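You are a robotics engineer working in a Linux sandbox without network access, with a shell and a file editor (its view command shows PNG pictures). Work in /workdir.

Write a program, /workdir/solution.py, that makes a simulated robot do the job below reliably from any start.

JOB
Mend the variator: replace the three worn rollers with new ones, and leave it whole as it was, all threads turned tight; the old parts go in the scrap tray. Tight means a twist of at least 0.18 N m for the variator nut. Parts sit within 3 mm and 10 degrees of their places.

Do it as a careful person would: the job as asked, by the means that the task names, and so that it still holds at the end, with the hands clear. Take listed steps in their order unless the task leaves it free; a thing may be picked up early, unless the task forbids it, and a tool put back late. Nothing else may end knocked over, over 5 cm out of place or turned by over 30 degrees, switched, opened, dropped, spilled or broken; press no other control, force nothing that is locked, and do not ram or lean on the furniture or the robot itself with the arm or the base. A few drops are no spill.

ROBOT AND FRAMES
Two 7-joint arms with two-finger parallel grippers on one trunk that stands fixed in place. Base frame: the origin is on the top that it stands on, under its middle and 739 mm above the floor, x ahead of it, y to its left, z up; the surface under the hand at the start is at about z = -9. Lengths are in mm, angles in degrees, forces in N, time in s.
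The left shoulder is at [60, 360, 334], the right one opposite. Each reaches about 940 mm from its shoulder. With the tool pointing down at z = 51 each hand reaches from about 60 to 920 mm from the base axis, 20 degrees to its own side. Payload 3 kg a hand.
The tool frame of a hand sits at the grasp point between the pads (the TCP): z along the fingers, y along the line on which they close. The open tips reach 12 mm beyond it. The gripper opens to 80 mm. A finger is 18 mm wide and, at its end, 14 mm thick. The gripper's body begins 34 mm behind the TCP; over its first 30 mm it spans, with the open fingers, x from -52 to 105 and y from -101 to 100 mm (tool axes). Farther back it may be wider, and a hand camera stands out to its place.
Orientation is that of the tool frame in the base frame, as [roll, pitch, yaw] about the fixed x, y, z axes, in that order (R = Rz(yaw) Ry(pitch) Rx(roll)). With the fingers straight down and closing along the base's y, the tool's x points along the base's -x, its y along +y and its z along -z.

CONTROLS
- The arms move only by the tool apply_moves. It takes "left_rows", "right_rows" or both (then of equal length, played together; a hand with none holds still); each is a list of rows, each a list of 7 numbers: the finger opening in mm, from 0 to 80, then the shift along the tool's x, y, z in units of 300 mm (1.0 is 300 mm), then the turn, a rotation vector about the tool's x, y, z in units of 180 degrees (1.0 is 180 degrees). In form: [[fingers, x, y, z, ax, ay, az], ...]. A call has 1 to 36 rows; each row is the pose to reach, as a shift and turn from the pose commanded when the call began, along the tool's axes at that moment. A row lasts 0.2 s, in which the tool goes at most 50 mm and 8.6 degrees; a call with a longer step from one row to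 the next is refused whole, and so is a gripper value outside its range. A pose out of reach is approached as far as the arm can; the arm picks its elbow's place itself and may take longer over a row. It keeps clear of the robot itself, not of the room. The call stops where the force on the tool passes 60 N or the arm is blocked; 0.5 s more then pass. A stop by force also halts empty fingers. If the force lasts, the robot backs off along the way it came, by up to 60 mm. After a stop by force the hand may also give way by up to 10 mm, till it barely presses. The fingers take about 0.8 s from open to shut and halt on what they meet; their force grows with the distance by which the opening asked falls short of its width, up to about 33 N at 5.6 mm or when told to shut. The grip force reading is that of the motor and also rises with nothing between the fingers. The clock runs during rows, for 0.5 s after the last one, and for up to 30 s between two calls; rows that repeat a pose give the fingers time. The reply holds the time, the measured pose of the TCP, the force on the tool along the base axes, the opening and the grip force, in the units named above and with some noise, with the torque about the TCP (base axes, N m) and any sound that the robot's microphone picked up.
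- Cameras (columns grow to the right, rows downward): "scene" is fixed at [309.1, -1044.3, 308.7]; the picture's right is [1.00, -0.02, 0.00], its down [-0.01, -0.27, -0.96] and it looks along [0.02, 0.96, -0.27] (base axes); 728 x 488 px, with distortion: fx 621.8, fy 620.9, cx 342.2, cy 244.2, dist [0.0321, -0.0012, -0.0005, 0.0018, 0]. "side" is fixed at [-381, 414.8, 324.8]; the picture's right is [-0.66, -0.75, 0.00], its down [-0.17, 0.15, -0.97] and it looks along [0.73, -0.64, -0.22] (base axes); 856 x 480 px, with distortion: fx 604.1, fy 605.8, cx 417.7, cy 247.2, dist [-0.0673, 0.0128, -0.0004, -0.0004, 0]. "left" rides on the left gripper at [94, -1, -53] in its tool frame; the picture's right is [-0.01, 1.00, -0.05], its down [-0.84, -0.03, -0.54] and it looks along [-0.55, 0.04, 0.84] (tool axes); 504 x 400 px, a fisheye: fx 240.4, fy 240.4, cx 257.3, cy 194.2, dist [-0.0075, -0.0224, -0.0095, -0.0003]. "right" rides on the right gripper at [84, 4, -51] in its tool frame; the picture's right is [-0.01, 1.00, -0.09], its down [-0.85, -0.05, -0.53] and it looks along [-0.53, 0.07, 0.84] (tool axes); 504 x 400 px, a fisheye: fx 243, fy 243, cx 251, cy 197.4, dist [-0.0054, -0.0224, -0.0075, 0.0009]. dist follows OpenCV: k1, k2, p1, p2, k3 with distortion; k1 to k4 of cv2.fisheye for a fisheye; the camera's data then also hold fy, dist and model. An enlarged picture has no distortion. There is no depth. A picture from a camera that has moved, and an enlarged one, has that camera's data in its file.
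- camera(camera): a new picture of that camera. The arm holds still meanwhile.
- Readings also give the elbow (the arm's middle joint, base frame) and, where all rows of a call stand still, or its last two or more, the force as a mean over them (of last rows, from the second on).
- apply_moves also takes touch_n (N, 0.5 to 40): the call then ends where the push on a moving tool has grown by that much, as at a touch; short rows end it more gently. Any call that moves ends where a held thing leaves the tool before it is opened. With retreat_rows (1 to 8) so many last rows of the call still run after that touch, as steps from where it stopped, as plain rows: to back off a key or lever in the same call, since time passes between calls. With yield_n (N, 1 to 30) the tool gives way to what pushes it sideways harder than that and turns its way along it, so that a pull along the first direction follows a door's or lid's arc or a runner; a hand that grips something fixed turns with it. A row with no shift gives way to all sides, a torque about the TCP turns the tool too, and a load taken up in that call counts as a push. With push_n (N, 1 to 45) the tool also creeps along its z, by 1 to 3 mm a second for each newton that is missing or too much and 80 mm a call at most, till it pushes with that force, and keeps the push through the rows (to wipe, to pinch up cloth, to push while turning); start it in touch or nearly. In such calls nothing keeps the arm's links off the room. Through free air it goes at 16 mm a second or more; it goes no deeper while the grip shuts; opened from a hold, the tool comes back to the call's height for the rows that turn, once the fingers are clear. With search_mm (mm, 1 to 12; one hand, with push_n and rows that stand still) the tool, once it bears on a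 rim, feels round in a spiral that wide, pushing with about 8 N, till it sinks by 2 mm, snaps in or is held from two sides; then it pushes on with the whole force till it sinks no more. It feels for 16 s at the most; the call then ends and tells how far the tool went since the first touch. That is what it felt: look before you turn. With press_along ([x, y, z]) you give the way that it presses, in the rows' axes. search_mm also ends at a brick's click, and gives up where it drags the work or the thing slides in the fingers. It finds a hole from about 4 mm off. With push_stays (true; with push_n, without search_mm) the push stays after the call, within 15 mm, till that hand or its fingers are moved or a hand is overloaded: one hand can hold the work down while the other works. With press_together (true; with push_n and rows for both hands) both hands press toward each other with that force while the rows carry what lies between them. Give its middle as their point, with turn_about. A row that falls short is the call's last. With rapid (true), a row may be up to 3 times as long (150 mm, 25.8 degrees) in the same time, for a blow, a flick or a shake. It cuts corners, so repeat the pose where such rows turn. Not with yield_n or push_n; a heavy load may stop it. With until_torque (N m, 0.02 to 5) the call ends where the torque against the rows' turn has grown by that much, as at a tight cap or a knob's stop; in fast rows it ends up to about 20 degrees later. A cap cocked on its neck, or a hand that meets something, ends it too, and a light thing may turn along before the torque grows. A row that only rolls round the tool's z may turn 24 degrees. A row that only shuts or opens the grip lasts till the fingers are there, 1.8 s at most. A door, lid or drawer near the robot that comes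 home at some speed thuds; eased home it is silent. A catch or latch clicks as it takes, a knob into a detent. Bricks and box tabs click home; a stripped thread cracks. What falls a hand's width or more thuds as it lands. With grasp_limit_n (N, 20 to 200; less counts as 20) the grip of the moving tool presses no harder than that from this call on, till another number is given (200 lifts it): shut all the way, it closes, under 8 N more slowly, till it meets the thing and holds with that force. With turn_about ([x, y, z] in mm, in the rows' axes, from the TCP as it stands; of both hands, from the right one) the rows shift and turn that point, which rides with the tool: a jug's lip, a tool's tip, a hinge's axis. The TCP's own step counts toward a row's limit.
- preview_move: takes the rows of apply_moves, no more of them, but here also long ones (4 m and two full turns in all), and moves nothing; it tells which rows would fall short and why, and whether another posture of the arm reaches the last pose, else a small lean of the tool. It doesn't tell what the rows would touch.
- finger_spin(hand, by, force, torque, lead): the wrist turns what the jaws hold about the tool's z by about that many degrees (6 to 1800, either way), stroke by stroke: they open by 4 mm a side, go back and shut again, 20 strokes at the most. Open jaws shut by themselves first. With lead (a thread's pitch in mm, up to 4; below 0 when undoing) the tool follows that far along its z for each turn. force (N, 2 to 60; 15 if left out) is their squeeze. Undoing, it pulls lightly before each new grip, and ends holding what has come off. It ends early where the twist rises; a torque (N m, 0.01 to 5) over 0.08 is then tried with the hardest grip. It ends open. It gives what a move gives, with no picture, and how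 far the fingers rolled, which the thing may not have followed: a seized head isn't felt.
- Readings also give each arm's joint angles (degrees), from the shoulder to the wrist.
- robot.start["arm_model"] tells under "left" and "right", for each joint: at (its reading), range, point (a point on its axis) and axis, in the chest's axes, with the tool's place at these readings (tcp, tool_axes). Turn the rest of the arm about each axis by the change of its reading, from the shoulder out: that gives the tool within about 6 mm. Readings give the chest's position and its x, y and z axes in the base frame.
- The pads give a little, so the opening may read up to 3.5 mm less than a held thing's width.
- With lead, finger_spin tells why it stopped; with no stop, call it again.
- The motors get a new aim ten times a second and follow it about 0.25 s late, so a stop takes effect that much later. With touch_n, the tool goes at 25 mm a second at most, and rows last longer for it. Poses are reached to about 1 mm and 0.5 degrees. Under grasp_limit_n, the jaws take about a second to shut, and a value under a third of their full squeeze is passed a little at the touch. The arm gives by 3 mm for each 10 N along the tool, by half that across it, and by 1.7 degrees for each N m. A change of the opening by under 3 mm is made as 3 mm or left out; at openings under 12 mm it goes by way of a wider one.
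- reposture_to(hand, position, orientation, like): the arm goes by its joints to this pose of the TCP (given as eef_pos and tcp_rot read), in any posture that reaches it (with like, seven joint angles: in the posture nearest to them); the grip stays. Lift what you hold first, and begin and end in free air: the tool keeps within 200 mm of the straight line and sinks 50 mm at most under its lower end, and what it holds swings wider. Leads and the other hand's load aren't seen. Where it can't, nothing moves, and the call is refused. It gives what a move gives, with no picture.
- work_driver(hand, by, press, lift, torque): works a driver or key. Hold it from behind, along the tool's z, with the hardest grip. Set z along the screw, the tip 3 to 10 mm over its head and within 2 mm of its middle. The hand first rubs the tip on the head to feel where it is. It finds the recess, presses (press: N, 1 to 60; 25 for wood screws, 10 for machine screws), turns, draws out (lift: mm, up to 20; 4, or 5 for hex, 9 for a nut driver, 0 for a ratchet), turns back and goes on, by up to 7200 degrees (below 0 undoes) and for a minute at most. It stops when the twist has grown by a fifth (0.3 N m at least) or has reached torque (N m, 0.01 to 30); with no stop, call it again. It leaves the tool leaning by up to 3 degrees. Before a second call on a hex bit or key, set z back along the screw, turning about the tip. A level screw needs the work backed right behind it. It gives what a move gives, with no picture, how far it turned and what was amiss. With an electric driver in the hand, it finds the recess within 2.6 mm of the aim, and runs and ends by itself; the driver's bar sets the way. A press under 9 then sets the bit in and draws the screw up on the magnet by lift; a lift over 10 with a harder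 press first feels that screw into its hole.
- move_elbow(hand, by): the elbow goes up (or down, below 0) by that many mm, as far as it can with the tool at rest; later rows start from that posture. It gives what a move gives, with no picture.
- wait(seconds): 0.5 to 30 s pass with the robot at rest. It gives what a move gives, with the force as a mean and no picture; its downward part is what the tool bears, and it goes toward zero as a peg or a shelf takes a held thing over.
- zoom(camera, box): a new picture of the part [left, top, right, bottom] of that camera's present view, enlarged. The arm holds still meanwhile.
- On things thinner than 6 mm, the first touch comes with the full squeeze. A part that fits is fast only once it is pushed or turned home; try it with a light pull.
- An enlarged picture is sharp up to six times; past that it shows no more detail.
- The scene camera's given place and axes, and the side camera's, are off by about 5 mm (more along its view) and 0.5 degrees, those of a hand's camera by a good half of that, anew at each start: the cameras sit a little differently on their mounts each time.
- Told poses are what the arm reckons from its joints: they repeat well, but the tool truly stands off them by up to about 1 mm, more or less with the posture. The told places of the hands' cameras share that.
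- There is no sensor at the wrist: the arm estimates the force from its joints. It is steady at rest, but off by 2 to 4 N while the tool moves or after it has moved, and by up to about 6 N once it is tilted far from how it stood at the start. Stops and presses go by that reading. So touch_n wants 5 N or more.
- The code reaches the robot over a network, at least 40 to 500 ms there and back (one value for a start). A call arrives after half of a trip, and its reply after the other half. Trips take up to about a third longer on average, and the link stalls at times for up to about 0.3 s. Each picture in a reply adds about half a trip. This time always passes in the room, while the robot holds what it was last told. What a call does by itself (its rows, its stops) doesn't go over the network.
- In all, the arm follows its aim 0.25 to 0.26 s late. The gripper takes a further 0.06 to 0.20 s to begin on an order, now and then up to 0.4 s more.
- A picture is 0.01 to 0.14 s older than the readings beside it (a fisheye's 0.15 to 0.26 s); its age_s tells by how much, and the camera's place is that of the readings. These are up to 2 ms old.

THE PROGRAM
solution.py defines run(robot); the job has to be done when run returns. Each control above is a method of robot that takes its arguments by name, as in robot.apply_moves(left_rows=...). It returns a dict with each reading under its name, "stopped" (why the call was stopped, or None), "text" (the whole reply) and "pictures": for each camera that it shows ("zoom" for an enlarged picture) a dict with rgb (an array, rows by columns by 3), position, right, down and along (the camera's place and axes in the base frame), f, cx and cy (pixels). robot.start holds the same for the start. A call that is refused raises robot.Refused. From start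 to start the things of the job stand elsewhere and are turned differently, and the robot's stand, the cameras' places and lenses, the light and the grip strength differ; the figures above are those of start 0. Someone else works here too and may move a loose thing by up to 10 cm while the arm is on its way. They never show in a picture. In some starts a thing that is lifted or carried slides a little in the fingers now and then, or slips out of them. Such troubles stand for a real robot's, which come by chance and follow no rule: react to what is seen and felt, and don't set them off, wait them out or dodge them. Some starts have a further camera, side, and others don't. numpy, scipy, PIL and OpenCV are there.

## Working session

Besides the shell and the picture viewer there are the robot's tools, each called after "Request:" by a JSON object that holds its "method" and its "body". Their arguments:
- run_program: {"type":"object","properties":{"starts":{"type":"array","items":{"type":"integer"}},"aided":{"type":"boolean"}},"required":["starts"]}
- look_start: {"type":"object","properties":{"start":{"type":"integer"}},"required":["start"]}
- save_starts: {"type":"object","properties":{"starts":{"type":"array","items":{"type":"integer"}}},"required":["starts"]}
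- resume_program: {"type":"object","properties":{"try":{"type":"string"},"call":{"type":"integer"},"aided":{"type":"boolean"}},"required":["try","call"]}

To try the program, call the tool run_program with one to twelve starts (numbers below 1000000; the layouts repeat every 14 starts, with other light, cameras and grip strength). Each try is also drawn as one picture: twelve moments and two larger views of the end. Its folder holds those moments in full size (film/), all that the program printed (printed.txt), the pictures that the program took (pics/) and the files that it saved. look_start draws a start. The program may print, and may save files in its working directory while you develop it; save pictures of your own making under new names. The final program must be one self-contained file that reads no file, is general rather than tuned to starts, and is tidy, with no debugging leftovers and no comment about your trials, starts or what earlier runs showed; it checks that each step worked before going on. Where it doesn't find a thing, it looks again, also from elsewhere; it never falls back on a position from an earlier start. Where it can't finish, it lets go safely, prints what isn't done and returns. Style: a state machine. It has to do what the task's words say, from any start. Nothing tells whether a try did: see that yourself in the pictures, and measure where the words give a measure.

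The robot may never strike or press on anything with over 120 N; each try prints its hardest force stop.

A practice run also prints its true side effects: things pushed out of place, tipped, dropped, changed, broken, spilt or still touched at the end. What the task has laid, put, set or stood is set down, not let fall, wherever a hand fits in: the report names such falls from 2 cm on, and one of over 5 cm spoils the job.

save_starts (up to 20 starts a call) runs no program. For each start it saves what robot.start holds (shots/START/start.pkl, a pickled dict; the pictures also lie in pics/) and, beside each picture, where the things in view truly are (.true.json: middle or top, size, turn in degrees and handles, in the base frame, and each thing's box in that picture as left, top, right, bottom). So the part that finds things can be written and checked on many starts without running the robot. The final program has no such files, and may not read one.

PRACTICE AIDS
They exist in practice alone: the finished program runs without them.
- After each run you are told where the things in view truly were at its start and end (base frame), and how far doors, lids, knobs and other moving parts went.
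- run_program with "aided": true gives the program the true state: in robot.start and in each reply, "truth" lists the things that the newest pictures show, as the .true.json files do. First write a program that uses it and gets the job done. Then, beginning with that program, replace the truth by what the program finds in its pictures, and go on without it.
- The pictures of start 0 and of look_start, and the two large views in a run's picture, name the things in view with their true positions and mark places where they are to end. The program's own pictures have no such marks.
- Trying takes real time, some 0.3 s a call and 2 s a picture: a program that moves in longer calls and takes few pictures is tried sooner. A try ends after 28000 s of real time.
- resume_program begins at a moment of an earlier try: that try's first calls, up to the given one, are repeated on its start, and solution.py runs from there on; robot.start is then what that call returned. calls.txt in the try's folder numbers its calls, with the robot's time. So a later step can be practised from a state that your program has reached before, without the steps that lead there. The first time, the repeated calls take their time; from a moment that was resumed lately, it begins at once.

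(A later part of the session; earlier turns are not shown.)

```bash
cd /workdir && cat dev/p1_vision.py
```

```text
"""Mends a variator.

The left hand takes off the nut, washer, gear and ramp plate and lays them on the roller
board, swaps the worn rollers for new ones, stacks the parts again and tightens the nut.
Things are found with the hand cameras: roughly by colour, then by fitting their edges.
Lengths are in mm and angles in degrees.
"""
import itertools
import math
from collections import Counter
from dataclasses import dataclass
from enum import Enum, auto

import cv2
import numpy as np
from scipy.optimize import least_squares
from scipy.spatial.transform import Rotation


# ------------------------------------------------------------------------------ geometry

UP = np.array([0.0, 0.0, 1.0])


def about(axis, angle):
    return Rotation.from_euler(axis, angle, degrees=True).as_matrix()


def from_vector(vector):
    return Rotation.from_rotvec(vector, degrees=True).as_matrix()


def to_vector(matrix):
    return Rotation.from_matrix(matrix).as_rotvec(degrees=True)


def heading(vector):
    return math.degrees(math.atan2(vector[1], vector[0]))


def nearest_turn(angle, wanted, period=360.0):
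    """The angle plus as many periods as bring it nearest to the wanted one."""
    return angle + period * round((wanted - angle) / period)


def apart(a, b):
    """Level distance between two points."""
    return math.hypot(a[0] - b[0], a[1] - b[1])


class Pose:
    """A frame: its origin p, and its axes as the columns of R."""

    def __init__(self, p=(0, 0, 0), R=None):
        self.p = np.array(p, float)
        self.R = np.eye(3) if R is None else R

    def __matmul__(self, other):
        return Pose(self.p + self.R @ other.p, self.R @ other.R)

    def inverse(self):
        return Pose(-self.R.T @ self.p, self.R.T)

    def place(self, points):
        return np.asarray(points, float) @ self.R.T + self.p

    def shifted(self, shift):
        return Pose(self.p + shift, self.R)

    def raised(self, height):
        return self.shifted(UP * height)

    def at_height(self, z):
        return self.raised(z - self.p[2])

    def turned(self, axis, angle):
        return Pose(self.p, self.R @ about(axis, angle))

    def levelled(self):
        return Pose(self.p, about("z", self.yaw))

    @property
    def yaw(self):
        return heading((self.R[0, 0] + self.R[1, 1], self.R[1, 0] - self.R[0, 1]))

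    @property
    def tilt(self):
        return math.degrees(math.acos(np.clip(self.R[2, 2], -1, 1)))


# ------------------------------------------------------------------ the variator's design

def circle(radius, z, count):
    """Points on a level circle, and the tangents there."""
    a = np.arange(count) * 2 * math.pi / count
    return (np.c_[radius * np.cos(a), radius * np.sin(a), np.full(count, z)],
            np.c_[-np.sin(a), np.cos(a), np.zeros(count)])


def lines(start, end, count, angles, mirrored=False):
    """Points and tangents of a line that repeats at these angles about z."""
    start, span = np.array(start, float), np.subtract(end, start)
    points = start + span * ((np.arange(count)[:, None] + 0.5) / count)
    tangents = np.tile(span / np.linalg.norm(span), (count, 1))
    copies = [about("z", angle) @ np.diag([1, side, 1])
              for angle in angles for side in ((1, -1) if mirrored else (1,))]
    return np.vstack([points @ c.T for c in copies]), np.vstack([tangents @ c.T for c in copies])


def drum(radius, bottom, top):
    """Points that outline a cylinder on the z axis."""
    return np.vstack([circle(radius, bottom, 16)[0], circle(radius, top, 16)[0]])


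class Shape:
    """A thing's edges, and the cylinders (radius, bottom, top) on its axis that hide them.

    A tube is a cylinder whose outline counts as an edge too. All of them are given in the
    frame lie, if there is one.
    """

    def __init__(self, scale, curves, solids=(), tube=None, lie=None):
        self.points = scale * np.vstack([curve[0] for curve in curves])
        self.tangents = np.vstack([curve[1] for curve in curves])
        self.solids = scale * np.array(solids, float).reshape(-1, 3)
        self.tube = None if tube is None else scale * np.array(tube)
        self.lie = lie or Pose()
        self.middle = self.lie.place(self.points.mean(0))
        self.extent = np.linalg.norm(self.points - self.points.mean(0), axis=1).max()

    def seen_from(self, eye):
        """The edge points, and their tangents, that an eye at this place can see."""
        eye = self.lie.inverse().place(eye)
        rays = eye - self.points
        rise = np.where(np.abs(rays[:, 2]) < 1e-6, 1e-6, rays[:, 2])
        closest = -(self.points * rays)[:, :2].sum(1) / ((rays[:, :2] ** 2).sum(1) + 1e-9)
        seen = np.ones(len(rays), bool)
        for radius, bottom, top in self.solids:
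            ends = (np.array([[bottom], [top]]) - self.points[:, 2]) / rise
            enter, leave = np.maximum(ends.min(0), 0), ends.max(0)
            inner = self.points + np.minimum(np.maximum(closest, enter), leave)[:, None] * rays
            seen &= (leave <= enter) | (np.hypot(inner[:, 0], inner[:, 1]) > radius)
        curves = [(self.points[seen], self.tangents[seen])]
        if self.tube is not None and apart(eye, (0, 0)) > 3 * self.tube[0]:
            radius, bottom, top = self.tube
            side = math.degrees(math.acos(radius / apart(eye, (0, 0))))
            curves.append(lines((radius, 0, bottom), (radius, 0, top), 12,
                                (heading(eye) - side, heading(eye) + side)))
        points, tangents = map(np.vstack, zip(*curves))
        return self.lie.place(points), tangents @ self.lie.R.T


@dataclass(eq=False)
class Part:
    """A loose part. Its frame sits in the middle of its underside."""
    name: str
    shape: Shape
    period: float   # the turn after which it looks the same
    grip: float     # the hand's yaw against the part's, in an upright grip
    seat: float     # height of its underside over the variator's foot
    height: float
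    radius: float
    width: float    # across the faces that are gripped
    tips: float     # height of the finger tips over its underside in that grip

    @property
    def patch(self):
        """Points at which its colour is taken."""
        return drum(4, 0.6 * self.height, 0.8 * self.height)

    def turns(self, pose):
        """The pose, turned in small steps to all the ways that the part can look."""
        count = math.ceil(self.period * self.radius / 70)
        return [pose.turned("z", self.period * (k - count // 2) / count) for k in range(count)]

    def outline(self, pose, margin=0.0):
        return pose.place(drum(self.radius + margin, 0, self.height))

    def grasp(self, pose, yaw, lean=0.0):
        """The tool's pose in a grip from above, at about this yaw."""
        tips = pose.p + UP * (self.tips + abs(PAD_CORNER[0] * math.sin(math.radians(lean))))
        yaw = nearest_turn(pose.yaw + self.grip, yaw, self.period)
        return pointing(tips, yaw, lean, UP * FINGER_TIP)


FINGER_TIP = 12.2
PAD_CORNER = (-9.0, 0.0, FINGER_TIP)
STACK = ("plate", "gear", "washer", "nut")
SEATS = (0, 60, 120, 180, 240, 300)
POSTS = (30, 150, 270)


class Design:
    """The variator's dimensions at a given scale. Its frame sits on the table, under the shaft."""

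    def __init__(self, scale):
        self.scale = scale
        self.shaft_top, self.pitch, self.roller_length = 92.3 * scale, 1.8 * scale, 14.6 * scale
        self.foot = scale * np.array([145, 145, 11.0])
        self.board = scale * np.array([213, 222, 8.4])
        self.board_edges = Shape(scale, [lines((106.5, -105, 8.4), (106.5, 105, 8.4), 32, (0, 180)),
                                         lines((111, -100, 8.4), (111, 100, 8.4), 32, (90, 270))])
        self.bulk = scale * np.vstack([drum(59, 34, 48), drum(52, 50, 60), drum(6, 70, 92)])

        def plate(z):
            top = z + 7.45
            return [circle(51.15, z + 2.45, 72), circle(42.1, z + 5.75, 60),
                    lines((41, 6.85, top), (51.3, 6.85, top), 6, POSTS, True),
                    lines((41, 2.5, top), (51.3, 2.5, top), 4, POSTS, True),
                    lines((41, 2.5, top), (41, 6.85, top), 3, POSTS, True)]

        def part(name, shape, period, grip, *sizes):
            return Part(name, shape, period, grip, *(scale * size for size in sizes))

        teeth = range(0, 360, 15)
        hub = [circle(13.6, 16.0, 30), circle(6.9, 16.1, 20)]
        gear = [lines((19.3, 0.75, 8.6), (16.4, 1.6, 8.6), 2, teeth, True),
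                lines((19.3, -0.5, 8.6), (19.3, 0.5, 8.6), 1, teeth), circle(6.9, 8.5, 36)]
        washer = [circle(13.6, 4.8, 56), circle(6.9, 4.8, 32)]
        nut = [lines((9.34, -5, 9.65), (9.34, 5, 9.65), 9, SEATS), circle(6.2, 9.65, 32)]
        self.parts = {p.name: p for p in (
            part("plate", Shape(scale, plate(0) + hub, [(13.1, 6, 15.7)]),
                 120, 30, 51.0, 16.2, 51.5, 27.3, 7.5),
            part("gear", Shape(scale, gear), 15, 7.5, 67.2, 8.6, 19.3, 38.6, 1.2),
            part("washer", Shape(scale, washer), 1, 0, 75.8, 4.9, 13.7, 27.2, 0.7),
            part("nut", Shape(scale, nut), 60, 30, 80.7, 9.65, 10.8, 18.7, 2.2))}

        ends = [circle(radius, side * z, count) for side in (-1, 1)
                for radius, z, count in ((9.4, 7.0, 40), (6.2, 7.3, 16))]
        lying, standing = (Shape(scale, ends, [(9.35, -6.95, 6.95)], (9.7, -6, 6), lie) for lie in
                           (Pose(UP * 9.7 * scale, about("x", -90)), Pose(UP * 7.3 * scale)))
        self.roller = part("roller", lying, 180, 90, 34.4, 19.4, 12.2, 19.4, 4.5)
        self.standing_roller = part("roller", standing, 1, 0, 34.4, 14.6, 9.7, 19.4, 4.5)

        body = [lines((72.4, -68, 10.5), (72.4, 68, 10.5), 32, (0, 90, 180, 270)),
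                circle(58.8, 34.0, 72), circle(55.8, 47.7, 72), circle(53.05, 47.7, 72),
                circle(4.84, 92.3, 24)]
        solids = [(58, 31, 33.5), (5.8, 50, 90)]
        inside = [circle(9.37, 53.5, 20), lines((50, -7, 47.2), (50, 7, 47.2), 3, SEATS),
                  lines((26, 8.65, 42.8), (48, 8.65, 42.8), 5, SEATS, True),
                  lines((26, 10.75, 42.8), (48, 10.75, 42.8), 5, SEATS, True),
                  lines((45, 2, 57.5), (52.15, 2, 57.5), 4, POSTS, True),
                  lines((45, 2, 49), (45, 2, 57.5), 3, POSTS, True),
                  lines((52.15, 2, 49), (52.15, 2, 57.5), 3, POSTS, True)]
        self.variator = [Shape(scale, body + inside, solids + [(55.3, 31, 41), (9.1, 40, 53)])]
        solids += [(55.3, 31, 47.2), (50.5, 51, 53), (41.5, 51, 56.3)]
        for name in STACK:
            p = self.parts[name]
            solids.append((p.width / 2 / scale, p.seat / scale, (p.seat + p.height) / scale))
            self.variator.append(Shape(scale, body + plate(51.0), solids))

    def seat(self, angle):
        """The pose of a roller in the seat at this angle. A lying roller's y is its axis."""
        return Pose(R=about("z", angle)) @ Pose((31.8 * self.scale, 0, self.roller.seat))


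# ------------------------------------------------------------------------------ pictures

def project(lens, points):
    """Pixels of points that are given in a camera's frame."""
    flat, depth = points[..., :2], points[..., 2:]
    if lens.get("model") == "fisheye":
        radius = np.linalg.norm(flat, axis=-1, keepdims=True) + 1e-9
        angle = np.minimum(np.arctan2(radius, depth), 1.3)
        bend = 1 + sum(k * angle ** (2 * i + 2) for i, k in enumerate(lens["dist"]))
        flat = flat / radius * angle * bend
    else:
        flat = flat / np.maximum(depth, 1.0)
    return flat * (lens["f"], lens.get("fy", lens["f"])) + (lens["cx"], lens["cy"])


def camera_pose(picture):
    axes = np.column_stack([picture["right"], picture["down"], picture["along"]])
    return Pose(picture["position"], Rotation.from_matrix(axes).as_matrix())


def sample(image, pixels, method=cv2.INTER_LINEAR, border=cv2.BORDER_REPLICATE):
    pixels = pixels.astype(np.float32)
    return cv2.remap(image, pixels[..., 0], pixels[..., 1], method, borderMode=border)


def edge_field(tone):
    """For each pixel the doubled direction across its edge, as a complex number up to 1 long."""
    slope = (cv2.Sobel(tone, -1, 1, 0) + 1j * cv2.Sobel(tone, -1, 0, 1)) / 8
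    doubled = (slope ** 2).sum(2)
    return doubled / (np.abs(doubled) + 0.009 ** 2)


class View:
    """A hand camera's picture, with the poses of camera and tool and the pixels that count."""

    def __init__(self, picture, camera, tool, opening):
        self.picture, self.camera, self.tool = picture, camera, tool
        self.rgb = np.asarray(picture["rgb"], np.float32)
        self.tone = cv2.GaussianBlur(np.sqrt(self.rgb / 255), (0, 0), 0.9)
        self.open = np.zeros(self.rgb.shape[:2], np.uint8)
        self.open[3:-3, 3:-3] = 1
        half = opening / 2
        for side in (1, -1):
            for outline in (((-0.5, -8), (15, -8), (-0.5, 12.5), (15, 12.5)),
                            ((4, -6), (17, -6), (10, -36), (29, -36))):
                self.hide(tool.place([(x, side * (half + y), z)
                                      for y, z in outline for x in (-10, 10)]))
        for y in range(-100, 100, 25):
            self.hide(tool.place(list(itertools.product((-25, 25), (y, y + 25), (-33, -60)))))

    def hide(self, points):
        hull = cv2.convexHull(np.clip(self.pixels(points), -9000, 9000).astype(np.int32))
        cv2.fillConvexPoly(self.open, hull, 0)

    def pixels(self, points):
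        return project(self.picture, self.camera.inverse().place(points))

    def shows(self, pixels):
        return sample(self.open, pixels, cv2.INTER_NEAREST, cv2.BORDER_CONSTANT) > 0

    def colour(self, points):
        """The median colour at these points, or None if they are hidden."""
        pixels = self.pixels(points)[None]
        colours = sample(self.rgb, pixels)[self.shows(pixels)]
        return np.median(colours, axis=0) if len(colours) else None

    def at_any_size(self, pose):
        """Poses along the line of sight, for a thing whose true size is not known yet."""
        return [pose.shifted((pose.p - self.camera.p) * percent / 100)
                for percent in (4, 2, 6, 0, 8, -2, 10, -4, 12)]

    def edges(self, shape, pose):
        """A shape's visible edge points, their tangents, their pixels and the normals there."""
        points, tangents = shape.seen_from(pose.inverse().place(self.camera.p))
        pixels = self.pixels(pose.place(points))
        along = self.pixels(pose.place(points + 0.1 * tangents)) - pixels
        normals = along[:, ::-1] * (-1, 1) / (np.linalg.norm(along, axis=1, keepdims=True) + 1e-9)
        shown = self.shows(pixels[None])[0]
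        return points[shown], tangents[shown], pixels[shown], normals[shown]


class Chart:
    """A square patch of a view, redrawn to scale on the x-y plane of a frame."""

    def __init__(self, view, frame, half, cell):
        self.frame, self.cell, self.middle = frame, cell, math.ceil(half / cell)
        self.points = self.point(*np.indices((2 * self.middle + 1,) * 2))
        pixels = view.pixels(self.points)
        self.rgb, self.open = sample(view.rgb, pixels), view.shows(pixels)
        self.tone = cv2.GaussianBlur(sample(view.tone, pixels), (0, 0), 0.6)

    def point(self, row, column):
        cells = np.stack([column - self.middle, row - self.middle, 0 * row], -1)
        return self.frame.place(cells * self.cell)

    def contrast(self):
        """How much each cell differs from what is usual around it."""
        usual = cv2.medianBlur((255 * self.tone).astype(np.uint8), 31) / 255
        return np.linalg.norm(self.tone - usual, axis=2)


# ------------------------------------------------------------------------ finding things

BLUE, RED, YELLOW = (2, 0), (0, 1), (1, 2)      # the two channels whose ratio tells the colour


def ramp(values, low, high):
    return np.clip((values - low) / (high - low), 0, 1).astype(np.float32)


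def tint(rgb, channel, other):
    return np.log((rgb[..., channel] + 4) / (rgb[..., other] + 4))


def peaks(scores, count, spacing):
    """The rows and columns of the highest scores that lie this many cells apart."""
    scores = scores.astype(np.float32)
    for _ in range(count):
        row, column = np.unravel_index(scores.argmax(), scores.shape)
        yield row, column
        cv2.circle(scores, (int(column), int(row)), int(spacing), -9, -1)


def find_slabs(view, middle, half, colour, size, hole=0.0, count=1):
    """Boxes of a colour, with a round thing on them if a hole is given: (score, pose)."""
    chart, top = (Chart(view, Pose(middle).raised(z), half, 2.5) for z in (0, size[2]))
    shown = (chart.open & top.open).astype(np.float32)
    tints = [tint(layer.rgb, *colour) for layer in (chart, top)]
    coloured = ramp(np.minimum(*tints) - np.percentile(tints[0][chart.open], 40), 0.17, 0.4) * shown
    reach = int(math.hypot(*size[:2]) / 2 / chart.cell) + 10
    y, x = (np.indices((2 * reach + 1,) * 2) - reach) * chart.cell

    def share(region, least):
        kernel = region.astype(np.float32) / region.sum()
        sums = [cv2.filter2D(a, -1, kernel, borderType=cv2.BORDER_CONSTANT)
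                for a in (coloured, shown)]
        return sums[0] / np.maximum(sums[1], least)

    core = share(np.hypot(x, y) < 0.7 * hole, 0.3) if hole else 0
    yaws = range(0, 90 if size[0] == size[1] else 180, 3)
    scores = []
    for yaw in yaws:
        c, s = math.cos(math.radians(yaw)), math.sin(math.radians(yaw))
        beyond = np.maximum(abs(c * x + s * y) - size[0] / 2, abs(c * y - s * x) - size[1] / 2)
        scores.append(share((abs(beyond + 10) < 10) & (np.hypot(x, y) >= hole), 0.7)
                      - share(abs(beyond - 8) < 8, 0.3) - core)
    best, turn = np.max(scores, 0), np.argmax(scores, 0)
    return [(best[cell], Pose(chart.point(*cell), about("z", yaws[turn[cell]])))
            for cell in peaks(best, count, 30)]


def find_blobs(view, middle, half, radius, count):
    """The places where something of about this radius stands out from what is around it."""
    chart = Chart(view, Pose(middle), half, radius / 5)
    odd = ramp(chart.contrast(), 0.03, 0.25)
    distance = np.hypot(*(np.indices((21, 21)) - 10))
    core, ring = distance <= 4, abs(distance - 9) <= 1
    scores = cv2.filter2D(odd, -1, core / core.sum() - 1.5 * ring / ring.sum()) * chart.open
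    return [chart.point(*cell) for cell in peaks(scores, count, 8) if scores[cell] > 0.12]


def search(view, shape, guesses, radius, cell, count=1):
    """Slides each guessed pose over the level within a radius; gives the best-matching poses."""
    middle = guesses[0].place(shape.middle)
    chart = Chart(view, Pose(middle), radius + 1.6 * shape.extent + 10, cell)
    field = (edge_field(chart.tone) * chart.open).astype(np.complex64)
    span = int(radius / cell)
    eye = view.camera.p

    def on_chart(points):
        landed = eye + (points - eye) * ((middle[2] - eye[2]) / (points[:, 2:] - eye[2]))
        return (landed - middle)[:, :2] / cell + chart.middle

    scores = []
    for guess in guesses:
        points, tangents = shape.seen_from(guess.inverse().place(eye))
        spots = on_chart(guess.place(points))
        along = (on_chart(guess.place(points + 0.1 * tangents)) - spots) @ (1, 1j)
        wanted = (-np.exp(-2j * np.angle(along))).astype(np.complex64)
        total = np.zeros((2 * span + 1,) * 2, np.float32)
        for (x, y), direction in zip(np.rint(spots).astype(int), wanted):
            if span <= min(x, y) and max(x, y) < len(field) - span:
                total += (field[y - span:y + span + 1, x - span:x + span + 1] * direction).real
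        scores.append(total / len(points))
    best, which = np.max(scores, 0), np.argmax(scores, 0)
    return [guesses[which[row, column]].shifted(cell * np.array([column - span, row - span, 0]))
            for row, column in peaks(best, count, 2 / cell)]


def edge_offsets(view, pixels, normals, reach):
    """How far along each normal the nearest clear edge lies, in pixels, and how clear it is."""
    steps = np.arange(-math.ceil(reach) - 1, math.ceil(reach) + 1.1, 0.5)
    line = pixels[:, None] + steps[:, None] * normals[:, None]
    sideways = (normals[:, ::-1] * (-1, 1))[:, None]
    profile = sum(sample(view.tone, line + k * sideways, cv2.INTER_CUBIC) for k in (-1.5, 0, 1.5))
    slope = np.linalg.norm(profile[:, 2:] - profile[:, :-2], axis=2) / 3
    before, here, after, steps = slope[:, :-2], slope[:, 1:-1], slope[:, 2:], steps[2:-2]
    merit = here * (here > before) * (here >= after) * np.exp(-(steps / reach) ** 2)
    best = np.arange(len(pixels)), merit.argmax(1)
    curve = np.minimum(before[best] - 2 * here[best] + after[best], -1e-9)
    offsets = steps[best[1]] + np.clip(0.25 * (before[best] - after[best]) / curve, -0.3, 0.3)
    return offsets, ramp(merit[best], 0.004, 0.02)


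def refine(view, shape, pose, spread, axes=None):
    """Fits a shape's edges to a view: (the share of them that is seen, the pose).

    spread tells how far the pose may be off along and about each of the given axes.
    """
    axes = np.eye(3) if axes is None else axes
    pivot = pose.place(shape.middle)
    stiffness = np.diag(1 / np.array(spread, float) ** 2)
    per_mm = view.picture["f"] / max(view.camera.inverse().place(pivot)[2], 1.0)

    def moved(change):
        turn = from_vector(axes @ change[3:])
        return Pose(pivot + axes @ change[:3] + turn @ (pose.p - pivot), turn @ pose.R)

    change = np.zeros(6)
    for reach in (2.0, 1.4, 1.0, 0.7, 0.5, 0.4):
        points, _, pixels, normals = view.edges(shape, moved(change))
        if len(points) < 20:
            return 0.0, pose
        reach = max(reach * per_mm, 1.5)
        offsets, clear = edge_offsets(view, pixels, normals, reach)

        def misses(trial):
            return ((view.pixels(moved(trial).place(points)) - pixels) * normals).sum(1) - offsets

        for _ in range(3):
            miss = misses(change)
            slopes = np.column_stack([(misses(change + d) - miss) * 100 for d in np.eye(6) / 100])
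            weighted = slopes.T * clear / (1 + (3 * miss / reach) ** 2) / (0.3 * per_mm) ** 2
            change = change - np.linalg.solve(weighted @ slopes + stiffness,
                                              weighted @ miss + stiffness @ change)
    points, _, pixels, normals = view.edges(shape, moved(change))
    if len(points) < 20:
        return 0.0, pose
    columns, rows = np.rint(pixels).astype(int).T
    agreement = edge_field(view.tone)[rows, columns] * np.conj(normals @ (1, 1j)) ** 2
    return float(agreement.real.mean()), moved(change)


def match(view, shape, guesses, radius, spread, axes=None, cell=0.4):
    """The best fit of a shape near any of the guessed poses: (score, pose)."""
    fits = [refine(view, shape, pose, spread, axes)
            for pose in search(view, shape, guesses, radius, cell, count=3)]
    return max(fits, key=lambda fit: fit[0])


def calibrate(mount, sightings):
    """The camera's true mount and the variator's scale and pose, from views all round it.

    Each sighting is a view, and the pose in it of the design at scale 1.
    """
    tip = Pose(UP * Design(1.0).shaft_top)
    first = sightings[0][1] @ tip

    def unpack(v):
        return (mount @ Pose(v[:3], from_vector(v[3:6])), 1 + v[6],
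                Pose(first.p + v[7:10], from_vector(v[10:]) @ first.R))

    def misses(v):
        true_mount, scale, top = unpack(v)
        rows = [v[:3] / (1.5, 1.5, 8.0), v[3:6] / 0.3]
        for view, pose in sightings:
            seen = view.camera.inverse() @ pose @ tip
            seen = view.tool @ true_mount @ Pose(scale * seen.p, seen.R)
            rows += [(seen.p - top.p) / 0.3, to_vector(seen.R @ top.R.T) / 0.15]
        return np.concatenate(rows)

    true_mount, scale, top = unpack(least_squares(misses, np.zeros(13), loss="soft_l1").x)
    return true_mount, scale, top.levelled().raised(-scale * tip.p[2])
```

```bash
cd /workdir && cat dev/p2_arm.py; cat dev/debug.py
```

```text
# ------------------------------------------------------------------------------- the arms

class Setback(Exception):
    """A step did not work; the job takes stock and tries again."""


def pointing(place, yaw, lean=0.0, point=(0, 0, 0)):
    """The pose that puts a point of the tool at a place, with the fingers down.

    The hand's camera faces the yaw, and a lean lifts it.
    """
    axes = about("z", yaw) @ np.diag([-1.0, 1.0, -1.0]) @ about("y", lean)
    return Pose(place - axes @ point, axes)


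def facing(tool):
    return heading(tool.R[:, 1]) - 90


def leaning(tool):
    return math.degrees(math.asin(tool.R[2, 0]))


def gap(a, b):
    """The distance and the angle between two poses."""
    return np.linalg.norm(a.p - b.p), np.linalg.norm(to_vector(a.R.T @ b.R))


def between(start, end, step, turn=8.0):
    """Poses that lead straight from one to another, at most a step and a turn apart."""
    distance, angle = gap(start, end)
    count = max(1, math.ceil(distance / step), math.ceil(angle / turn))
    swing = to_vector(start.R.T @ end.R)
    return [Pose(start.p + share * (end.p - start.p), start.R @ from_vector(share * swing))
            for share in np.arange(1, count + 1) / count]


def in_way(tool, opening, points):
    """Whether any of the points lies where the fingers or the gripper's body would be."""
    x, y, z = tool.inverse().place(points).T
    fingers = (abs(x) < 11) & (abs(y) < opening / 2 + 15.5) & (z < FINGER_TIP + 1)
    return (fingers | (abs(x - 28) < 84) & (abs(y) < 105) & (z < -30)).any()


class Arm:
    """One arm with its gripper and its camera."""

    STRIDE = 30.0       # length of a row in free air
    TOUCH = 7.0         # the rise in force that counts as a touch

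    def __init__(self, robot, side, space):
        self.robot, self.side, self.space = robot, side, space
        self.headroom = 380.0
        self.read(robot.start)
        self.opening = 80.0
        self.lens = robot.start["pictures"][side]
        self.mount = self.pose.inverse() @ camera_pose(self.lens)
        model = robot.start["arm_model"][side]
        self.shoulder = np.add(robot.start["chest position"], model["point"][0])
        self.sense = 1 if side == "left" else -1
        self.twists = sorted(self.sense * end for end in model["range"][6])

    def read(self, reply):
        def reading(name):
            return reply[f"{self.side}_{name}"]

        self.pose = Pose(reading("eef_pos"), about("xyz", reading("tcp_rot")))
        self.width, self.joints = reading("width"), reading("joint angles")
        self.push, self.torque = reading("contact_force")[2], reading("moment")[2]

    def rows(self, poses):
        steps = [self.pose.inverse() @ pose for pose in poses]
        return [[self.opening, *(step.p / 300), *(to_vector(step.R) / 180)] for step in steps]

    def send(self, rows, **limits):
        """Plays rows; tells whether they ran to their end."""
        reply = self.robot.apply_moves(**{f"{self.side}_rows": np.array(rows).tolist()}, **limits)
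        self.read(reply)
        return not reply["stopped"]

    def reaches(self, poses):
        try:
            reply = self.robot.preview_move(
                **{f"{self.side}_rows": np.array(self.rows(poses)).tolist()})
        except self.robot.Refused:
            return False
        return "fall short" not in reply["text"]

    def follow(self, corners, step=STRIDE):
        """Goes through free air by way of these poses."""
        poses = [pose for start, end in zip([self.pose] + corners, corners)
                 for pose in between(start, end, step)] + corners[-1:]
        for first in range(0, len(poses), 20):
            leg = poses[first:first + 20]
            if not self.send(self.rows(leg)) or max(gap(self.pose, leg[-1])) > 7:
                raise Setback(f"the {self.side} arm was held up")

    def move(self, goal, step=15.0):
        self.follow([goal], step)

    def creep(self, goal, step=1.5):
        """Goes slowly toward a pose; tells whether it got there without a touch."""
        while True:
            poses = between(self.pose, goal, step)
            if not self.send(self.rows(poses[:36]), touch_n=self.TOUCH):
                return False
            if len(poses) <= 36:
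                return True

    def jaws(self, opening):
        self.opening = float(opening)
        self.send(self.rows([self.pose] * 2))

    def roll(self, angle, advance=0.0, step=20.0, **limits):
        """Turns about the tool's z while it advances along it; tells whether nothing stopped it."""
        count = math.ceil(abs(angle) / step)
        return self.send([[self.opening, 0, 0, share * advance / 300, 0, 0, share * angle / 180]
                          for share in np.arange(1, count + 1) / count], **limits)

    def easy_yaw(self, place):
        """The yaw at which the wrist is in the middle of its range over a place."""
        return heading(place - self.shoulder) + np.mean(self.twists)

    def swing(self, pose, twist, swivel=0.0):
        """Goes to a pose by the joints, with about this twist of the wrist and of the upper arm."""
        azimuth = heading(pose.p - self.shoulder)
        twist = np.clip(twist, self.twists[0] + 45, self.twists[1] - 45)
        like = [-self.sense * azimuth - swivel, 10, swivel, 120, 0, 55, self.sense * twist]
        try:
            self.read(self.robot.reposture_to(
                hand=self.side, position=pose.p.tolist(), like=[float(angle) for angle in like],
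                orientation=Rotation.from_matrix(pose.R).as_euler("xyz", True).tolist()))
        except self.robot.Refused:
            return False
        return max(gap(self.pose, pose)) < 5

    def approach(self, pose, height):
        """The way from the arm's free space to a pose, by way of a point at a height over it."""
        return [Pose(np.clip(pose.p, *self.space), pose.R),
                pose.at_height(max(pose.p[2], height)), pose]

    def short_cut(self, poses, height):
        """Goes straight over to the first of the poses, if the arm's posture suits them all."""
        goal = poses[0]
        twist = (self.sense * self.joints[6] + nearest_turn(facing(goal) - facing(self.pose), 0)
                 + heading(self.pose.p - self.shoulder) - heading(goal.p - self.shoulder))
        if abs(self.joints[2]) > 50 or not self.twists[0] + 15 < twist < self.twists[1] - 15:
            return False
        start, end = self.approach(self.pose, self.headroom)[1], self.approach(goal, height)[1]
        halfway = Pose((start.p + end.p) / 2, start.R @ from_vector(to_vector(start.R.T @ end.R) / 2))
        route = [start, halfway.at_height(max(start.p[2], end.p[2])), end, goal]
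        if not self.reaches(route + poses[1:]):
            return False
        self.headroom = height
        self.follow(route)
        return True

    def travel(self, options, height):
        """Goes to the first pose of an option whose poses are all in reach; gives its number."""
        if self.short_cut(options[0], height):
            return 0
        self.follow(self.approach(self.pose, self.headroom)[1::-1])
        self.headroom = height
        for swivel, (number, poses) in itertools.product((0, -35, 35), enumerate(options)):
            stage, *route = self.approach(poses[0], height)
            twist = facing(stage) - heading(poses[0].p - self.shoulder)
            for twist in dict.fromkeys(nearest_turn(twist, np.mean(self.twists) + slack)
                                       for slack in (0, -45, 45)):
                if self.swing(stage, twist, swivel) and self.reaches(route + poses[1:]):
                    self.follow(route)
                    return number
        raise Setback(f"the {self.side} arm does not reach {options[0][0].p.round()}")

    def look(self, points=None):
        """A view from the hand's camera, enlarged to the given points."""
        camera = self.pose @ self.mount
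        if points is None:
            picture = self.robot.camera(camera=self.side)["pictures"][self.side]
        else:
            pixels = project(self.lens, camera.inverse().place(points))
            size = np.array(np.shape(self.lens["rgb"])[1::-1]) - 1
            low, high = np.clip(pixels.min(0), 0, size), np.clip(pixels.max(0), 0, size)
            side = np.clip((high - low).max(), 60, size.min())
            corner = np.clip((low + high - side) / 2, 0, size - side)
            box = [int(v) for v in (*corner, *(corner + side))]
            picture = self.robot.zoom(camera=self.side, box=box)["pictures"]["zoom"]
        return View(picture, camera, self.pose, self.width)


# ============================================================ DEBUG WRAPPER (not in final build)
import pickle as _pickle, time as _time, traceback as _tb
np.set_printoptions(precision=1, suppress=True, linewidth=200)
_LOG = {"views": [], "matches": []}
_TRUTH = []
_FILE = open("log.txt", "w", buffering=1)
_print = print


def print(*a):
    _print(*a, file=_FILE)
    if str(a[0]).startswith(("Done", "Not done")):
        _print(*a)


class _Spy:
    def __init__(self, robot):
        self._r, self.start, self.Refused, self.n = robot, robot.start, robot.Refused, 0

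    def __getattr__(self, name):
        def call(**kw):
            global _TRUTH
            self.n += 1
            side = kw.get("hand") or kw.get("camera") or ("left" if "left_rows" in kw else "right")
            extra = {k: v for k, v in kw.items() if not k.endswith("_rows") and k not in ("hand", "camera", "position", "orientation", "like")}
            try:
                r = getattr(self._r, name)(**kw)
            except self.Refused as e:
                print(f"  #{self.n} {name} REFUSED {e}")
                raise
            if r.get("truth") and r.get("pictures"):
                _TRUTH = r["truth"]
            if name == "preview_move":
                if "fall short" in r["text"]:
                    print(f"  #{self.n} preview: {r['text'].split('short: ')[1].replace('(1 is at the shoulder)', '').split(' posture')[0][:130]}")
            elif "time_s" in r and side + "_eef_pos" in r:
                p = Pose(r[side + "_eef_pos"], about("xyz", r[side + "_tcp_rot"]))
                sound = [l for l in r["text"].split("\n") if "sound" in l.lower() or "heard" in l.lower()]
                print(f"  #{self.n} {side[0]} {name[:5]}{len(kw.get(side + '_rows', []))} t{r['time_s']} {p.p} y{nearest_turn(facing(p), 0):.1f} l{leaning(p):.1f}"
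                      f" w{r[side + '_width']} F{np.array(r[side + '_contact_force'])} Mz{r[side + '_moment'][2]}"
                      f" J{np.array(r[side + '_joint angles']).round().astype(int).tolist()} {extra or ''} {(r['stopped'] or '')[:75]} {sound or ''}")
            return r
        return call


_look, _match, _run = Arm.look, match, run


def _spy_look(self, points=None):
    v = _look(self, points)
    v.index = len(_LOG["views"])
    v.call = self.robot.n
    v.truth = _TRUTH
    _LOG["views"].append(dict(picture={k: x for k, x in v.picture.items() if k != "rgb"}, call=v.call,
                              camera=(v.camera.p, v.camera.R), tool=(v.tool.p, v.tool.R), width=self.width, truth=_TRUTH))
    return v


def match(view, shape, guesses, radius, spread, *a, **k):
    t = _time.process_time()
    score, pose = _match(view, shape, guesses, radius, spread, *a, **k)
    who = "<".join(f.name for f in _tb.extract_stack()[-2:-4:-1])
    print(f"  #{view.call} v{view.index} m{len(_LOG['matches'])} {who} score {score:.2f} at {pose.p} off {pose.p - guesses[0].p}"
          f" yaw {pose.yaw:.1f} tilt {pose.tilt:.1f} ({_time.process_time() - t:.1f}s)")
    _LOG["matches"].append(dict(view=view.index, shape=dict(shape.__dict__, lie=(shape.lie.p, shape.lie.R)), guesses=[(g.p, g.R) for g in guesses], radius=radius,
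                                spread=spread, a=a, k=k, score=score, pose=(pose.p, pose.R), who=who, open=np.packbits(view.open)))
    return score, pose


Arm.look = _spy_look


def run(robot):
    try:
        _run(_Spy(robot))
    finally:
        _pickle.dump(_LOG, open("percept.pkl", "wb"))
```

```bash
cd /workdir && sed -n 1,470p dev/p3_job.py
```

```text
# ------------------------------------------------------------------------------ the bench

LEFT_SPACE = ((300, -160, 190), (370, 120, 400))
RIGHT_SPACE = ((330, -680, 200), (520, -400, 600))
RIGHT_REST = pointing((500, -670, 550), -35)
RIGHT_BASE, LEFT_BASE, TRUNK = (60, -360), (60, 360), (0, 0)
LOOKOUTS = (((320, -90, 470), 0), ((340, 110, 430), -30), ((330, -230, 380), -10))
BENCH_MIDDLE, BENCH_HALF = (280, -100), 520
TRAY_SIZE, TRAY_FLOOR = (152, 120, 33), 3.0


def handy(points, nearest, margin=0.0):
    """Whether the left hand can work at these places from all sides."""
    def distance(to):
        return np.linalg.norm(points[..., :2] - to, axis=-1)

    return ((distance(LEFT_BASE) > nearest + margin) & (distance(LEFT_BASE) < 668 - margin)
            & (distance(RIGHT_BASE) > 312 + margin) & (distance(TRUNK) > 235 + margin)
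            & (points[..., 0] > 150))


def box(size, margin=0.0):
    """The corners of a box that stands on the origin."""
    x, y = size[0] / 2 + margin, size[1] / 2 + margin
    return np.array(list(itertools.product((-x, x), (-y, y), (0, size[2]))))


class Bench:
    """A map of where the table and the board are bare, and of where tall things may stand."""

    CELL = 2.0

    def __init__(self, wide, close, board, variator, design):
        self.board, self.design = board, design
        frame = Pose((*BENCH_MIDDLE, board.p[2]))
        table = Chart(wide, frame, BENCH_HALF, self.CELL)
        top = Chart(close, frame.raised(design.board[2]), BENCH_HALF, self.CELL)
        wide.hide(variator.place(np.vstack([box(design.foot, 10), 1.15 * design.bulk])))
        behind_variator = table.open & ~wide.shows(wide.pixels(table.points))
        self.points = table.points
        on_board = self.under(board.place(box(design.board)))
        wood = (self.under(board.place(box(design.board, 40))) & ~on_board
                | self.under(variator.place(box(design.foot, 60))) & ~behind_variator)
        self.bare = [(self.plain(table, wood, 0.2) | behind_variator) & ~on_board,
                     self.plain(top, on_board, 0.5) & on_board]
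        other = ~(self.bare[0] | on_board)
        self.tall = cv2.morphologyEx(other.astype(np.uint8), cv2.MORPH_OPEN, np.ones((15, 15))) > 0

    @staticmethod
    def plain(chart, region, tolerance):
        """The cells that have the colour which is usual in a region."""
        change = np.log((chart.rgb + 4) / (np.median(chart.rgb[region & chart.open], axis=0) + 4))
        light = change.mean(2, keepdims=True)
        return ((np.linalg.norm(change - light, axis=2) < tolerance) & chart.open
                & (abs(light[..., 0] + 0.2) < 0.7) & (chart.contrast() < 0.13))

    def draw(self, shape, points):
        mask = np.zeros(shape, np.float32)
        cells = np.rint(points[:, :2] / self.CELL).astype(np.int32)
        return cv2.fillConvexPoly(mask, cv2.convexHull(cells), 1)

    def under(self, outline):
        """The cells under an outline."""
        return self.draw(self.points.shape[:2], outline - self.points[0, 0]) > 0

    def avoids(self, mask, outline):
        """For each cell whether an outline, with its origin there, keeps off the masked cells."""
        reach = math.ceil(np.abs(outline[:, :2]).max() / self.CELL)
        kernel = self.draw((2 * reach + 1,) * 2, outline + reach * self.CELL)
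        return cv2.filter2D(mask.astype(np.float32), -1, kernel) < 0.5

    def ground(self, place):
        """The point of the table or the board at a place."""
        inside = all(abs(self.board.inverse().place(place)[:2]) < self.design.board[:2] / 2)
        return np.array([*place[:2], self.board.p[2] + inside * self.design.board[2]])

    def nearest(self, cells, place):
        places = self.points[cells]
        return self.ground(places[np.linalg.norm(places - place, axis=1).argmin()])

    def work_place(self, variator):
        """The nearest free place at which all of the variator's seats are in reach."""
        free = (self.avoids(~self.bare[0], box(self.design.foot, 5) @ variator.R.T)
                & handy(self.points, 420, 12))
        return Pose(self.nearest(free, variator.p), variator.R) if free.any() else None

    def spots(self, part, variator, others):
        """Free places for a part, the nearest to the variator first; their yaw is the hand's."""
        taken = self.under(variator.place(box(self.design.foot, 20)))
        for item in others:
            taken |= self.under(item.outline(max(item.part.width / 2 + 24 - item.part.radius, 6)))
        tall = self.tall | self.under(variator.place(self.design.bulk))
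        spots = []
        for yaw in (-70, -25, -115, 20, -160):
            hand = Pose(R=about("z", yaw))
            outline = np.vstack([part.outline(hand, 5),
                                 hand.place(box((18, part.width + 36, 0), 6))])
            free = (np.logical_or(*(self.avoids(taken | ~bare, outline) for bare in self.bare))
                    & self.avoids(tall, hand.place(box((162, 202, 0), 8) - (29, 0, 0)))
                    & handy(self.points, 345, -35))
            if free.any():
                spots.append(hand.shifted(self.nearest(free, variator.p)))
        return sorted(spots, key=lambda spot: apart(spot.p, variator.p) + abs(spot.yaw + 60))


# -------------------------------------------------------------------------------- the job

WORN, NEW, ASKEW = "worn roller", "new roller", "roller that lies askew"
WORN_COUNT = 3
CLEAR = 135.0           # height over the table at which a loaded hand clears the variator
LEAN = 28.0             # with this lean the pads' corners fit beside a seated roller
STROKE = 240.0          # turn of the wrist between two grips on the nut
PRESS = 3.5             # pressing this far down keeps the variator from turning with the nut
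TWIST = 0.38            # N m; the twist asked for, and the error of the wrist's reading
ON_GROUND = (2, 2, 0.05, 0.05, 0.05, 10)
SIDEWAYS = ((0, 0.9, 0), (0, -0.9, 0))      # nudges: along the tool's x and y, and about its z
AROUND = ((1.6, 0, 0), (-1.6, 0, 0), (0, 1.6, 0), (0, -1.6, 0))
TURNED = ((0, 0, 1), (0, 0, -1), (0, 0, 2), (0, 0, -2))
PATIENCE = 4            # how often the job puts up with the same setback


class State(Enum):
    """The job's states. Each is carried out by the method of Job that has its name."""
    MAKE_ROOM = auto()
    SURVEY = auto()
    SLIDE_NEAR = auto()
    MEASURE = auto()
    UNDO_NUT = auto()
    TAKE_OFF = auto()
    LAY_DOWN = auto()
    INSPECT = auto()
    EXTRACT = auto()
    FIND_TRAY = auto()
    SCRAP = auto()
    HUNT = auto()
    FETCH = auto()
    SEAT_ROLLER = auto()
    PUT_ON = auto()
    RUN_DOWN_NUT = auto()
    TIGHTEN = auto()
    SLIDE_BACK = auto()
    RECOVER = auto()
    DONE = auto()


@dataclass(eq=False)
class Item:
    """A part off the variator. While it is held, its pose is in the tool's frame."""
    kind: str
    part: Part
    pose: Pose
    misses: int = 0

    @property
    def middle(self):
        return self.pose.place(UP * self.part.height / 2)

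    def outline(self, margin=0.0):
        return self.part.outline(self.pose, margin)


class Job:
    """What is known of the work, the choice of the next state, and the states themselves."""

    def __init__(self, robot):
        self.arm = Arm(robot, "left", LEFT_SPACE)
        self.idle_arm = Arm(robot, "right", RIGHT_SPACE)
        self.design, self.table, self.measured = Design(1.0), -5.0, False
        self.variator = self.home = self.tray = self.bench = None
        self.placed = False         # the variator has been brought to where it is worked on
        self.level = len(STACK)     # how many parts are on the shaft
        self.seats = None           # what lies in each seat
        self.cream = None           # the colour of a good roller
        self.held, self.lying, self.last_seen = None, [], None
        self.scrapped = 0
        self.renewed = self.nut_down = self.tight = False

    def next_state(self):
        if gap(self.idle_arm.pose, RIGHT_REST)[0] > 30:
            return State.MAKE_ROOM
        if not self.variator or not self.bench:
            return State.SURVEY
        if self.held:
            return self.state_for_load()
        if self.tight:
            return State.SLIDE_BACK if apart(self.variator.p, self.home.p) > 20 else State.DONE
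        if not self.placed and not handy(self.variator.p, 420):
            return State.SLIDE_NEAR
        if not self.measured:
            return State.MEASURE
        if self.missing():
            return State.HUNT
        if self.renewed:
            if self.level < len(STACK):
                return State.FETCH
            return State.TIGHTEN if self.nut_down else State.RUN_DOWN_NUT
        if self.level:
            return State.UNDO_NUT if self.level == len(STACK) else State.TAKE_OFF
        if not self.seats:
            return State.INSPECT
        if not self.tray:
            return State.FIND_TRAY
        return State.EXTRACT if self.seats_with(WORN, ASKEW) else State.FETCH

    def state_for_load(self):
        if self.held.kind == WORN:
            return State.SCRAP if self.tray else State.FIND_TRAY
        if self.held.kind != self.wanted() or self.held.misses > 1:
            return State.LAY_DOWN
        if self.held.kind == NEW:
            by_its_ends = self.arm.width < self.design.roller_length + 1
            return State.SEAT_ROLLER if by_its_ends else State.LAY_DOWN
        return State.PUT_ON

    def seats_with(self, *kinds):
        return [angle for angle in SEATS if self.seats[angle] in kinds]

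    def wanted(self):
        """The kind of thing to pick up from the bench next, if any."""
        if self.renewed:
            return STACK[self.level] if self.level < len(STACK) else None
        if self.seats and not self.seats_with(WORN, ASKEW):
            return WORN if self.scrapped < WORN_COUNT else NEW
        return None

    def missing(self):
        """The kinds of thing that should lie on the bench, but whose place is not known."""
        return [kind for kind in (*STACK[self.level:], self.wanted())
                if kind and all(item.kind != kind for item in self.lying)]

    # Looking

    def look(self, points=None):
        """A view past what the hand holds."""
        view = self.arm.look(points)
        if self.held:
            view.hide(self.arm.pose.place(self.held.outline(2)))
        return view

    def lookouts(self):
        """Views of the whole bench, from one place after another."""
        for eye, yaw in LOOKOUTS:
            self.arm.travel([[pointing(eye, yaw, 33, self.arm.mount.p)]], 0)
            yield self.look()

    def on_table(self, view, pose):
        """The pose on the table that looks the same in a view, but for its size."""
        eye = view.camera.p
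        share = (self.table - eye[2]) / (pose.p[2] - eye[2])
        return Pose(eye + share * (pose.p - eye), about("z", pose.yaw))

    def find_blue(self, wide, shape, size, hole=0.0):
        """The pose of a thing with a blue foot, and a close view of it."""
        for score, rough in find_slabs(wide, (*BENCH_MIDDLE, self.table), BENCH_HALF,
                                       BLUE, size, hole, count=3):
            if score > 0.3:
                close = self.look(rough.place(box((*size[:2], 50), 20)))
                guesses = [guess.turned("z", quarter + turn) for guess in close.at_any_size(rough)
                           for quarter in (0, 90, 180, 270) for turn in (0, -2, 2, -4, 4)]
                score, pose = match(close, shape, guesses, 14, (3, 3, 10, 1, 1, 3), cell=0.8)
                if score > 0.5:
                    return self.on_table(close, pose), close
        return None, None

    def sight_variator(self):
        """Brings the variator's pose up to date from where the hand is; gives the view."""
        view = self.look(self.variator.place(drum(85, 10, 60)))
        places, play = ([self.variator], 0.3) if self.measured else (view.at_any_size(self.variator), 8)
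        guesses = [place.turned("z", turn) for place in places for turn in range(-12, 13, 2)]
        score, pose = match(view, self.design.variator[self.level], guesses, 14,
                            (3, 3, play, 0.2, 0.2, 2), cell=0.6)
        if score < 0.5:
            self.variator, self.placed = None, False
            raise Setback("the variator is not where it was")
        self.variator = self.on_table(view, pose)
        return view

    def visit_shaft(self, yaw, back=0.0):
        """Hovers over the shaft, or some way back from it and up, and sights the variator."""
        hover = pointing(self.variator.p + UP * CLEAR, yaw, 0, (back, 0, back))
        self.arm.travel([[hover, pointing(self.variator.p + UP * 70, yaw)]], hover.p[2])
        return self.sight_variator()

    def visit_seat(self, angle):
        """Hovers over a seat, leaning outward, and sights the variator; gives the seat's pose."""
        seat = self.variator @ self.design.seat(angle)
        grip = pointing(seat.p + UP * 10, seat.yaw, LEAN, PAD_CORNER)
        self.arm.travel([[grip.at_height(self.table + CLEAR), grip]], self.table + CLEAR)
        self.sight_variator()
        return self.variator @ self.design.seat(angle)

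    def sight_on_shaft(self, name):
        """The pose of a part that is the top one on the shaft, or None if it is not seen there."""
        part = self.design.parts[name]
        seat = self.variator.raised(part.seat)
        view = self.look(part.outline(seat.raised(3), 9))
        heights = range(0, 11, 2) if name == "nut" else (0,)
        fits = [match(view, part.shape, [seat] if name == "plate" else part.turns(seat.raised(z)),
                      2.0, (1, 1, 0.1, 0.05, 0.05, 10), cell=0.3) for z in heights]
        score, pose = max(fits, key=lambda fit: fit[0] - 0.1 * apart(fit[1].p, seat.p))
        return pose if score > 0.3 and apart(pose.p, seat.p) < 2.5 else None

    def top_part(self, yaw):
        """Hovers over the shaft; gives the top part on it."""
        self.visit_shaft(yaw)
        name = STACK[self.level - 1]
        pose = self.sight_on_shaft(name)
        if not pose:
            raise Setback(f"the {name} is not seen on the shaft")
        return Item(name, self.design.parts[name], pose)

    def sight_lying(self, item, radius, least=0.42):
        """Brings a lying thing's pose up to date; tells whether it is seen within the radius."""
        view = self.look(item.outline(radius + 5))
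        score, pose = match(view, item.part.shape, item.part.turns(item.pose), radius, ON_GROUND)
        if score < least or item.kind in (WORN, NEW) and item.kind != self.stuff(view, item.part, pose):
            return False
        item.pose = pose.levelled()
        return True

    def sight_load(self):
        """Brings the held thing's pose in the hand up to date."""
        item, tool = self.held, self.arm.pose
        view = self.arm.look(tool.place(item.outline(9)))
        spread = (2, 0.5, 0.3, 0.5, 0.1 if item.kind == NEW else 3, 5)
        score, pose = match(view, item.part.shape, [tool @ item.pose], 6, spread, tool.R)
        if score < 0.35:
            item.misses += 2
            raise Setback(f"the {item.kind} has shifted in the fingers")
        item.pose = tool.inverse() @ pose

    def stuff(self, view, part, pose):
        """What the colour at a roller's place tells: a worn roller, a new one, or none."""
        colour = view.colour(pose.place(part.patch))
        if colour is None:
            return None
        red, yellow = (tint(colour, *pair) - tint(self.cream, *pair) for pair in (RED, YELLOW))
        print("  stuff", colour, round(float(red), 2), round(float(yellow), 2))
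        if red > 0.12:
            return WORN if red > yellow else None
        creamy = colour[1] > 0.5 * self.cream[1] and (yellow > -0.08 or colour[1] > 240)
        return NEW if creamy else None

    # Handling

    def work_yaw(self):
        """An easy yaw at which the fingers fit between the plate's guides."""
        return nearest_turn(self.variator.yaw + 30, self.arm.easy_yaw(self.variator.p) + 30, 120)

    def lower(self, goal, last, stage=4.0):
        """Comes down on a pose and gives the height that is left over it.

        The last part of the way goes by feel, in stages that take out the arm's drift.
        """
        self.arm.move(goal.raised(last))
        for height in np.linspace(last, 0, math.ceil(last / stage) + 1)[1:]:
            if not self.arm.creep(goal.raised(height)):
                break
        return self.arm.pose.p[2] - goal.p[2]

    def insert(self, goal, last, slack, nudges):
        """Lowers the load to within some slack of a pose; where it sticks, tries a little aside."""
        for x, y, turn in ((0, 0, 0), *nudges):
            left = self.lower(goal @ Pose((x, y, 0), about("z", turn)), last)
            self.check_load()
            if left <= slack:
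                return
            last = left + 5
        self.held.misses += 1
        raise Setback(f"the {self.held.kind} does not go into its place")

    def close_on(self, width, what):
        self.arm.jaws(0)
        if abs(self.arm.width + 1 - width) > 1.6:
            raise Setback(f"the fingers missed the {what}")

    def grasp(self, item, tool, width, play, last=12.0):
        """Comes down round a thing with some play, and shuts the fingers on it."""
        self.arm.jaws(width + play)
        left = self.lower(tool, last, last / 3)
        if left > 2.5:
            raise Setback(f"the fingers met something beside the {item.kind}")
        self.close_on(width, item.kind)

    def lift(self, item, height):
        """Takes a gripped thing for the hand's load, and lifts it."""
        item.pose, item.misses = self.arm.pose.inverse() @ item.pose, 0
        self.held = item
        self.arm.move(self.arm.pose.raised(height), step=6)
        self.check_load()

    def check_load(self):
        if self.arm.width < 5:
            raise Setback(f"the {self.held.kind} has slipped out of the fingers")

    def let_go(self, play, height):
        """Opens the fingers a little and draws them up; gives what they held."""
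        self.check_load()
        item, self.held = self.held, None
        item.pose, item.misses = self.arm.pose @ item.pose, 0
        self.last_seen = item.pose.p
        self.arm.jaws(self.arm.width + 1 + play)
        self.arm.move(self.arm.pose.raised(height))
        return item

    def slide_to(self, goal):
        """Takes the variator by its middle and slides it over the table to a pose."""
        arm, scale = self.arm, self.design.scale
        self.visit_shaft(self.work_yaw())
        width = (12 * scale, self.design.parts["plate"].width, *[self.design.parts["gear"].width] * 3)[self.level]
        arm.jaws(width + 22)
        grip = pointing(self.variator.p + UP * 62 * scale, self.work_yaw(), 0, UP * FINGER_TIP)
        arm.move(grip.raised(48))
        if not arm.creep(grip if self.measured else grip.raised(-14)):
            arm.move(arm.pose.raised(3))
        self.close_on(width, "variator")
        end = goal @ self.variator.inverse() @ arm.pose
        self.variator = None
        arm.move(end, step=5)
        arm.jaws(width + 12)
        arm.move(arm.pose.at_height(self.table + CLEAR))
        self.variator = goal
        self.sight_variator()

    def grip_nut(self, turn):
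        """Grips the nut by its flats, with the wrist about this far from its middle."""
        yaw = self.arm.easy_yaw(self.variator.p) + turn
        nut = self.top_part(yaw)
        nut.pose.p[:2] = self.variator.p[:2]
        self.grasp(nut, nut.part.grasp(nut.pose, yaw), nut.part.width, 8.5)
        return nut

    def regrip_nut(self, nut, turn):
        """After a stroke by this turn, goes back by as much for a new grip."""
        nut.pose = nut.pose.raised(-turn / 360 * self.design.pitch)
        self.arm.jaws(nut.part.width + 8.5)
        self.arm.roll(-turn)
        self.arm.move(pointing(nut.part.grasp(nut.pose, 0).p, facing(self.arm.pose)))
        self.close_on(nut.part.width, "nut")

    def ways_to_take(self, item):
        """Grips on a lying thing that have room, best first: (tool pose, width, play)."""
        part, outward = item.part, heading(item.pose.p - self.arm.shoulder)
        ways = [(part.grasp(item.pose, outward + turn, lean), part.width, 8)
                for turn, lean in ((-30, 0), (0, 25), (60, 0), (-120, 0))]
        if part is self.design.roller:
            yaw = nearest_turn(item.pose.yaw, outward, 180)
            ways[:0] = [(pointing(item.middle + UP * 0.7, yaw + turn, lean, PAD_CORNER),
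                         self.design.roller_length, 5) for turn, lean in ((0, LEAN), (0, 38), (180, 10))]
        around = np.vstack([self.variator.place(self.design.bulk)]
                           + [other.outline() for other in self.lying if other is not item])
        ways = [(tool, width, play) for tool, width, play in ways
                if not in_way(tool, width + play, around)]
        first = item.misses % max(len(ways), 1)
        return ways[first:] + ways[:first]

    # States

    def make_room(self):
        """Takes the right arm out of the left one's way."""
        self.idle_arm.travel([[RIGHT_REST]], 0)

    def survey(self):
        """Finds the variator and the board, and maps the bench."""
        design = self.design
        for wide in self.lookouts():
            if not self.variator:
                self.variator, _ = self.find_blue(wide, design.variator[self.level], design.foot, 62)
```

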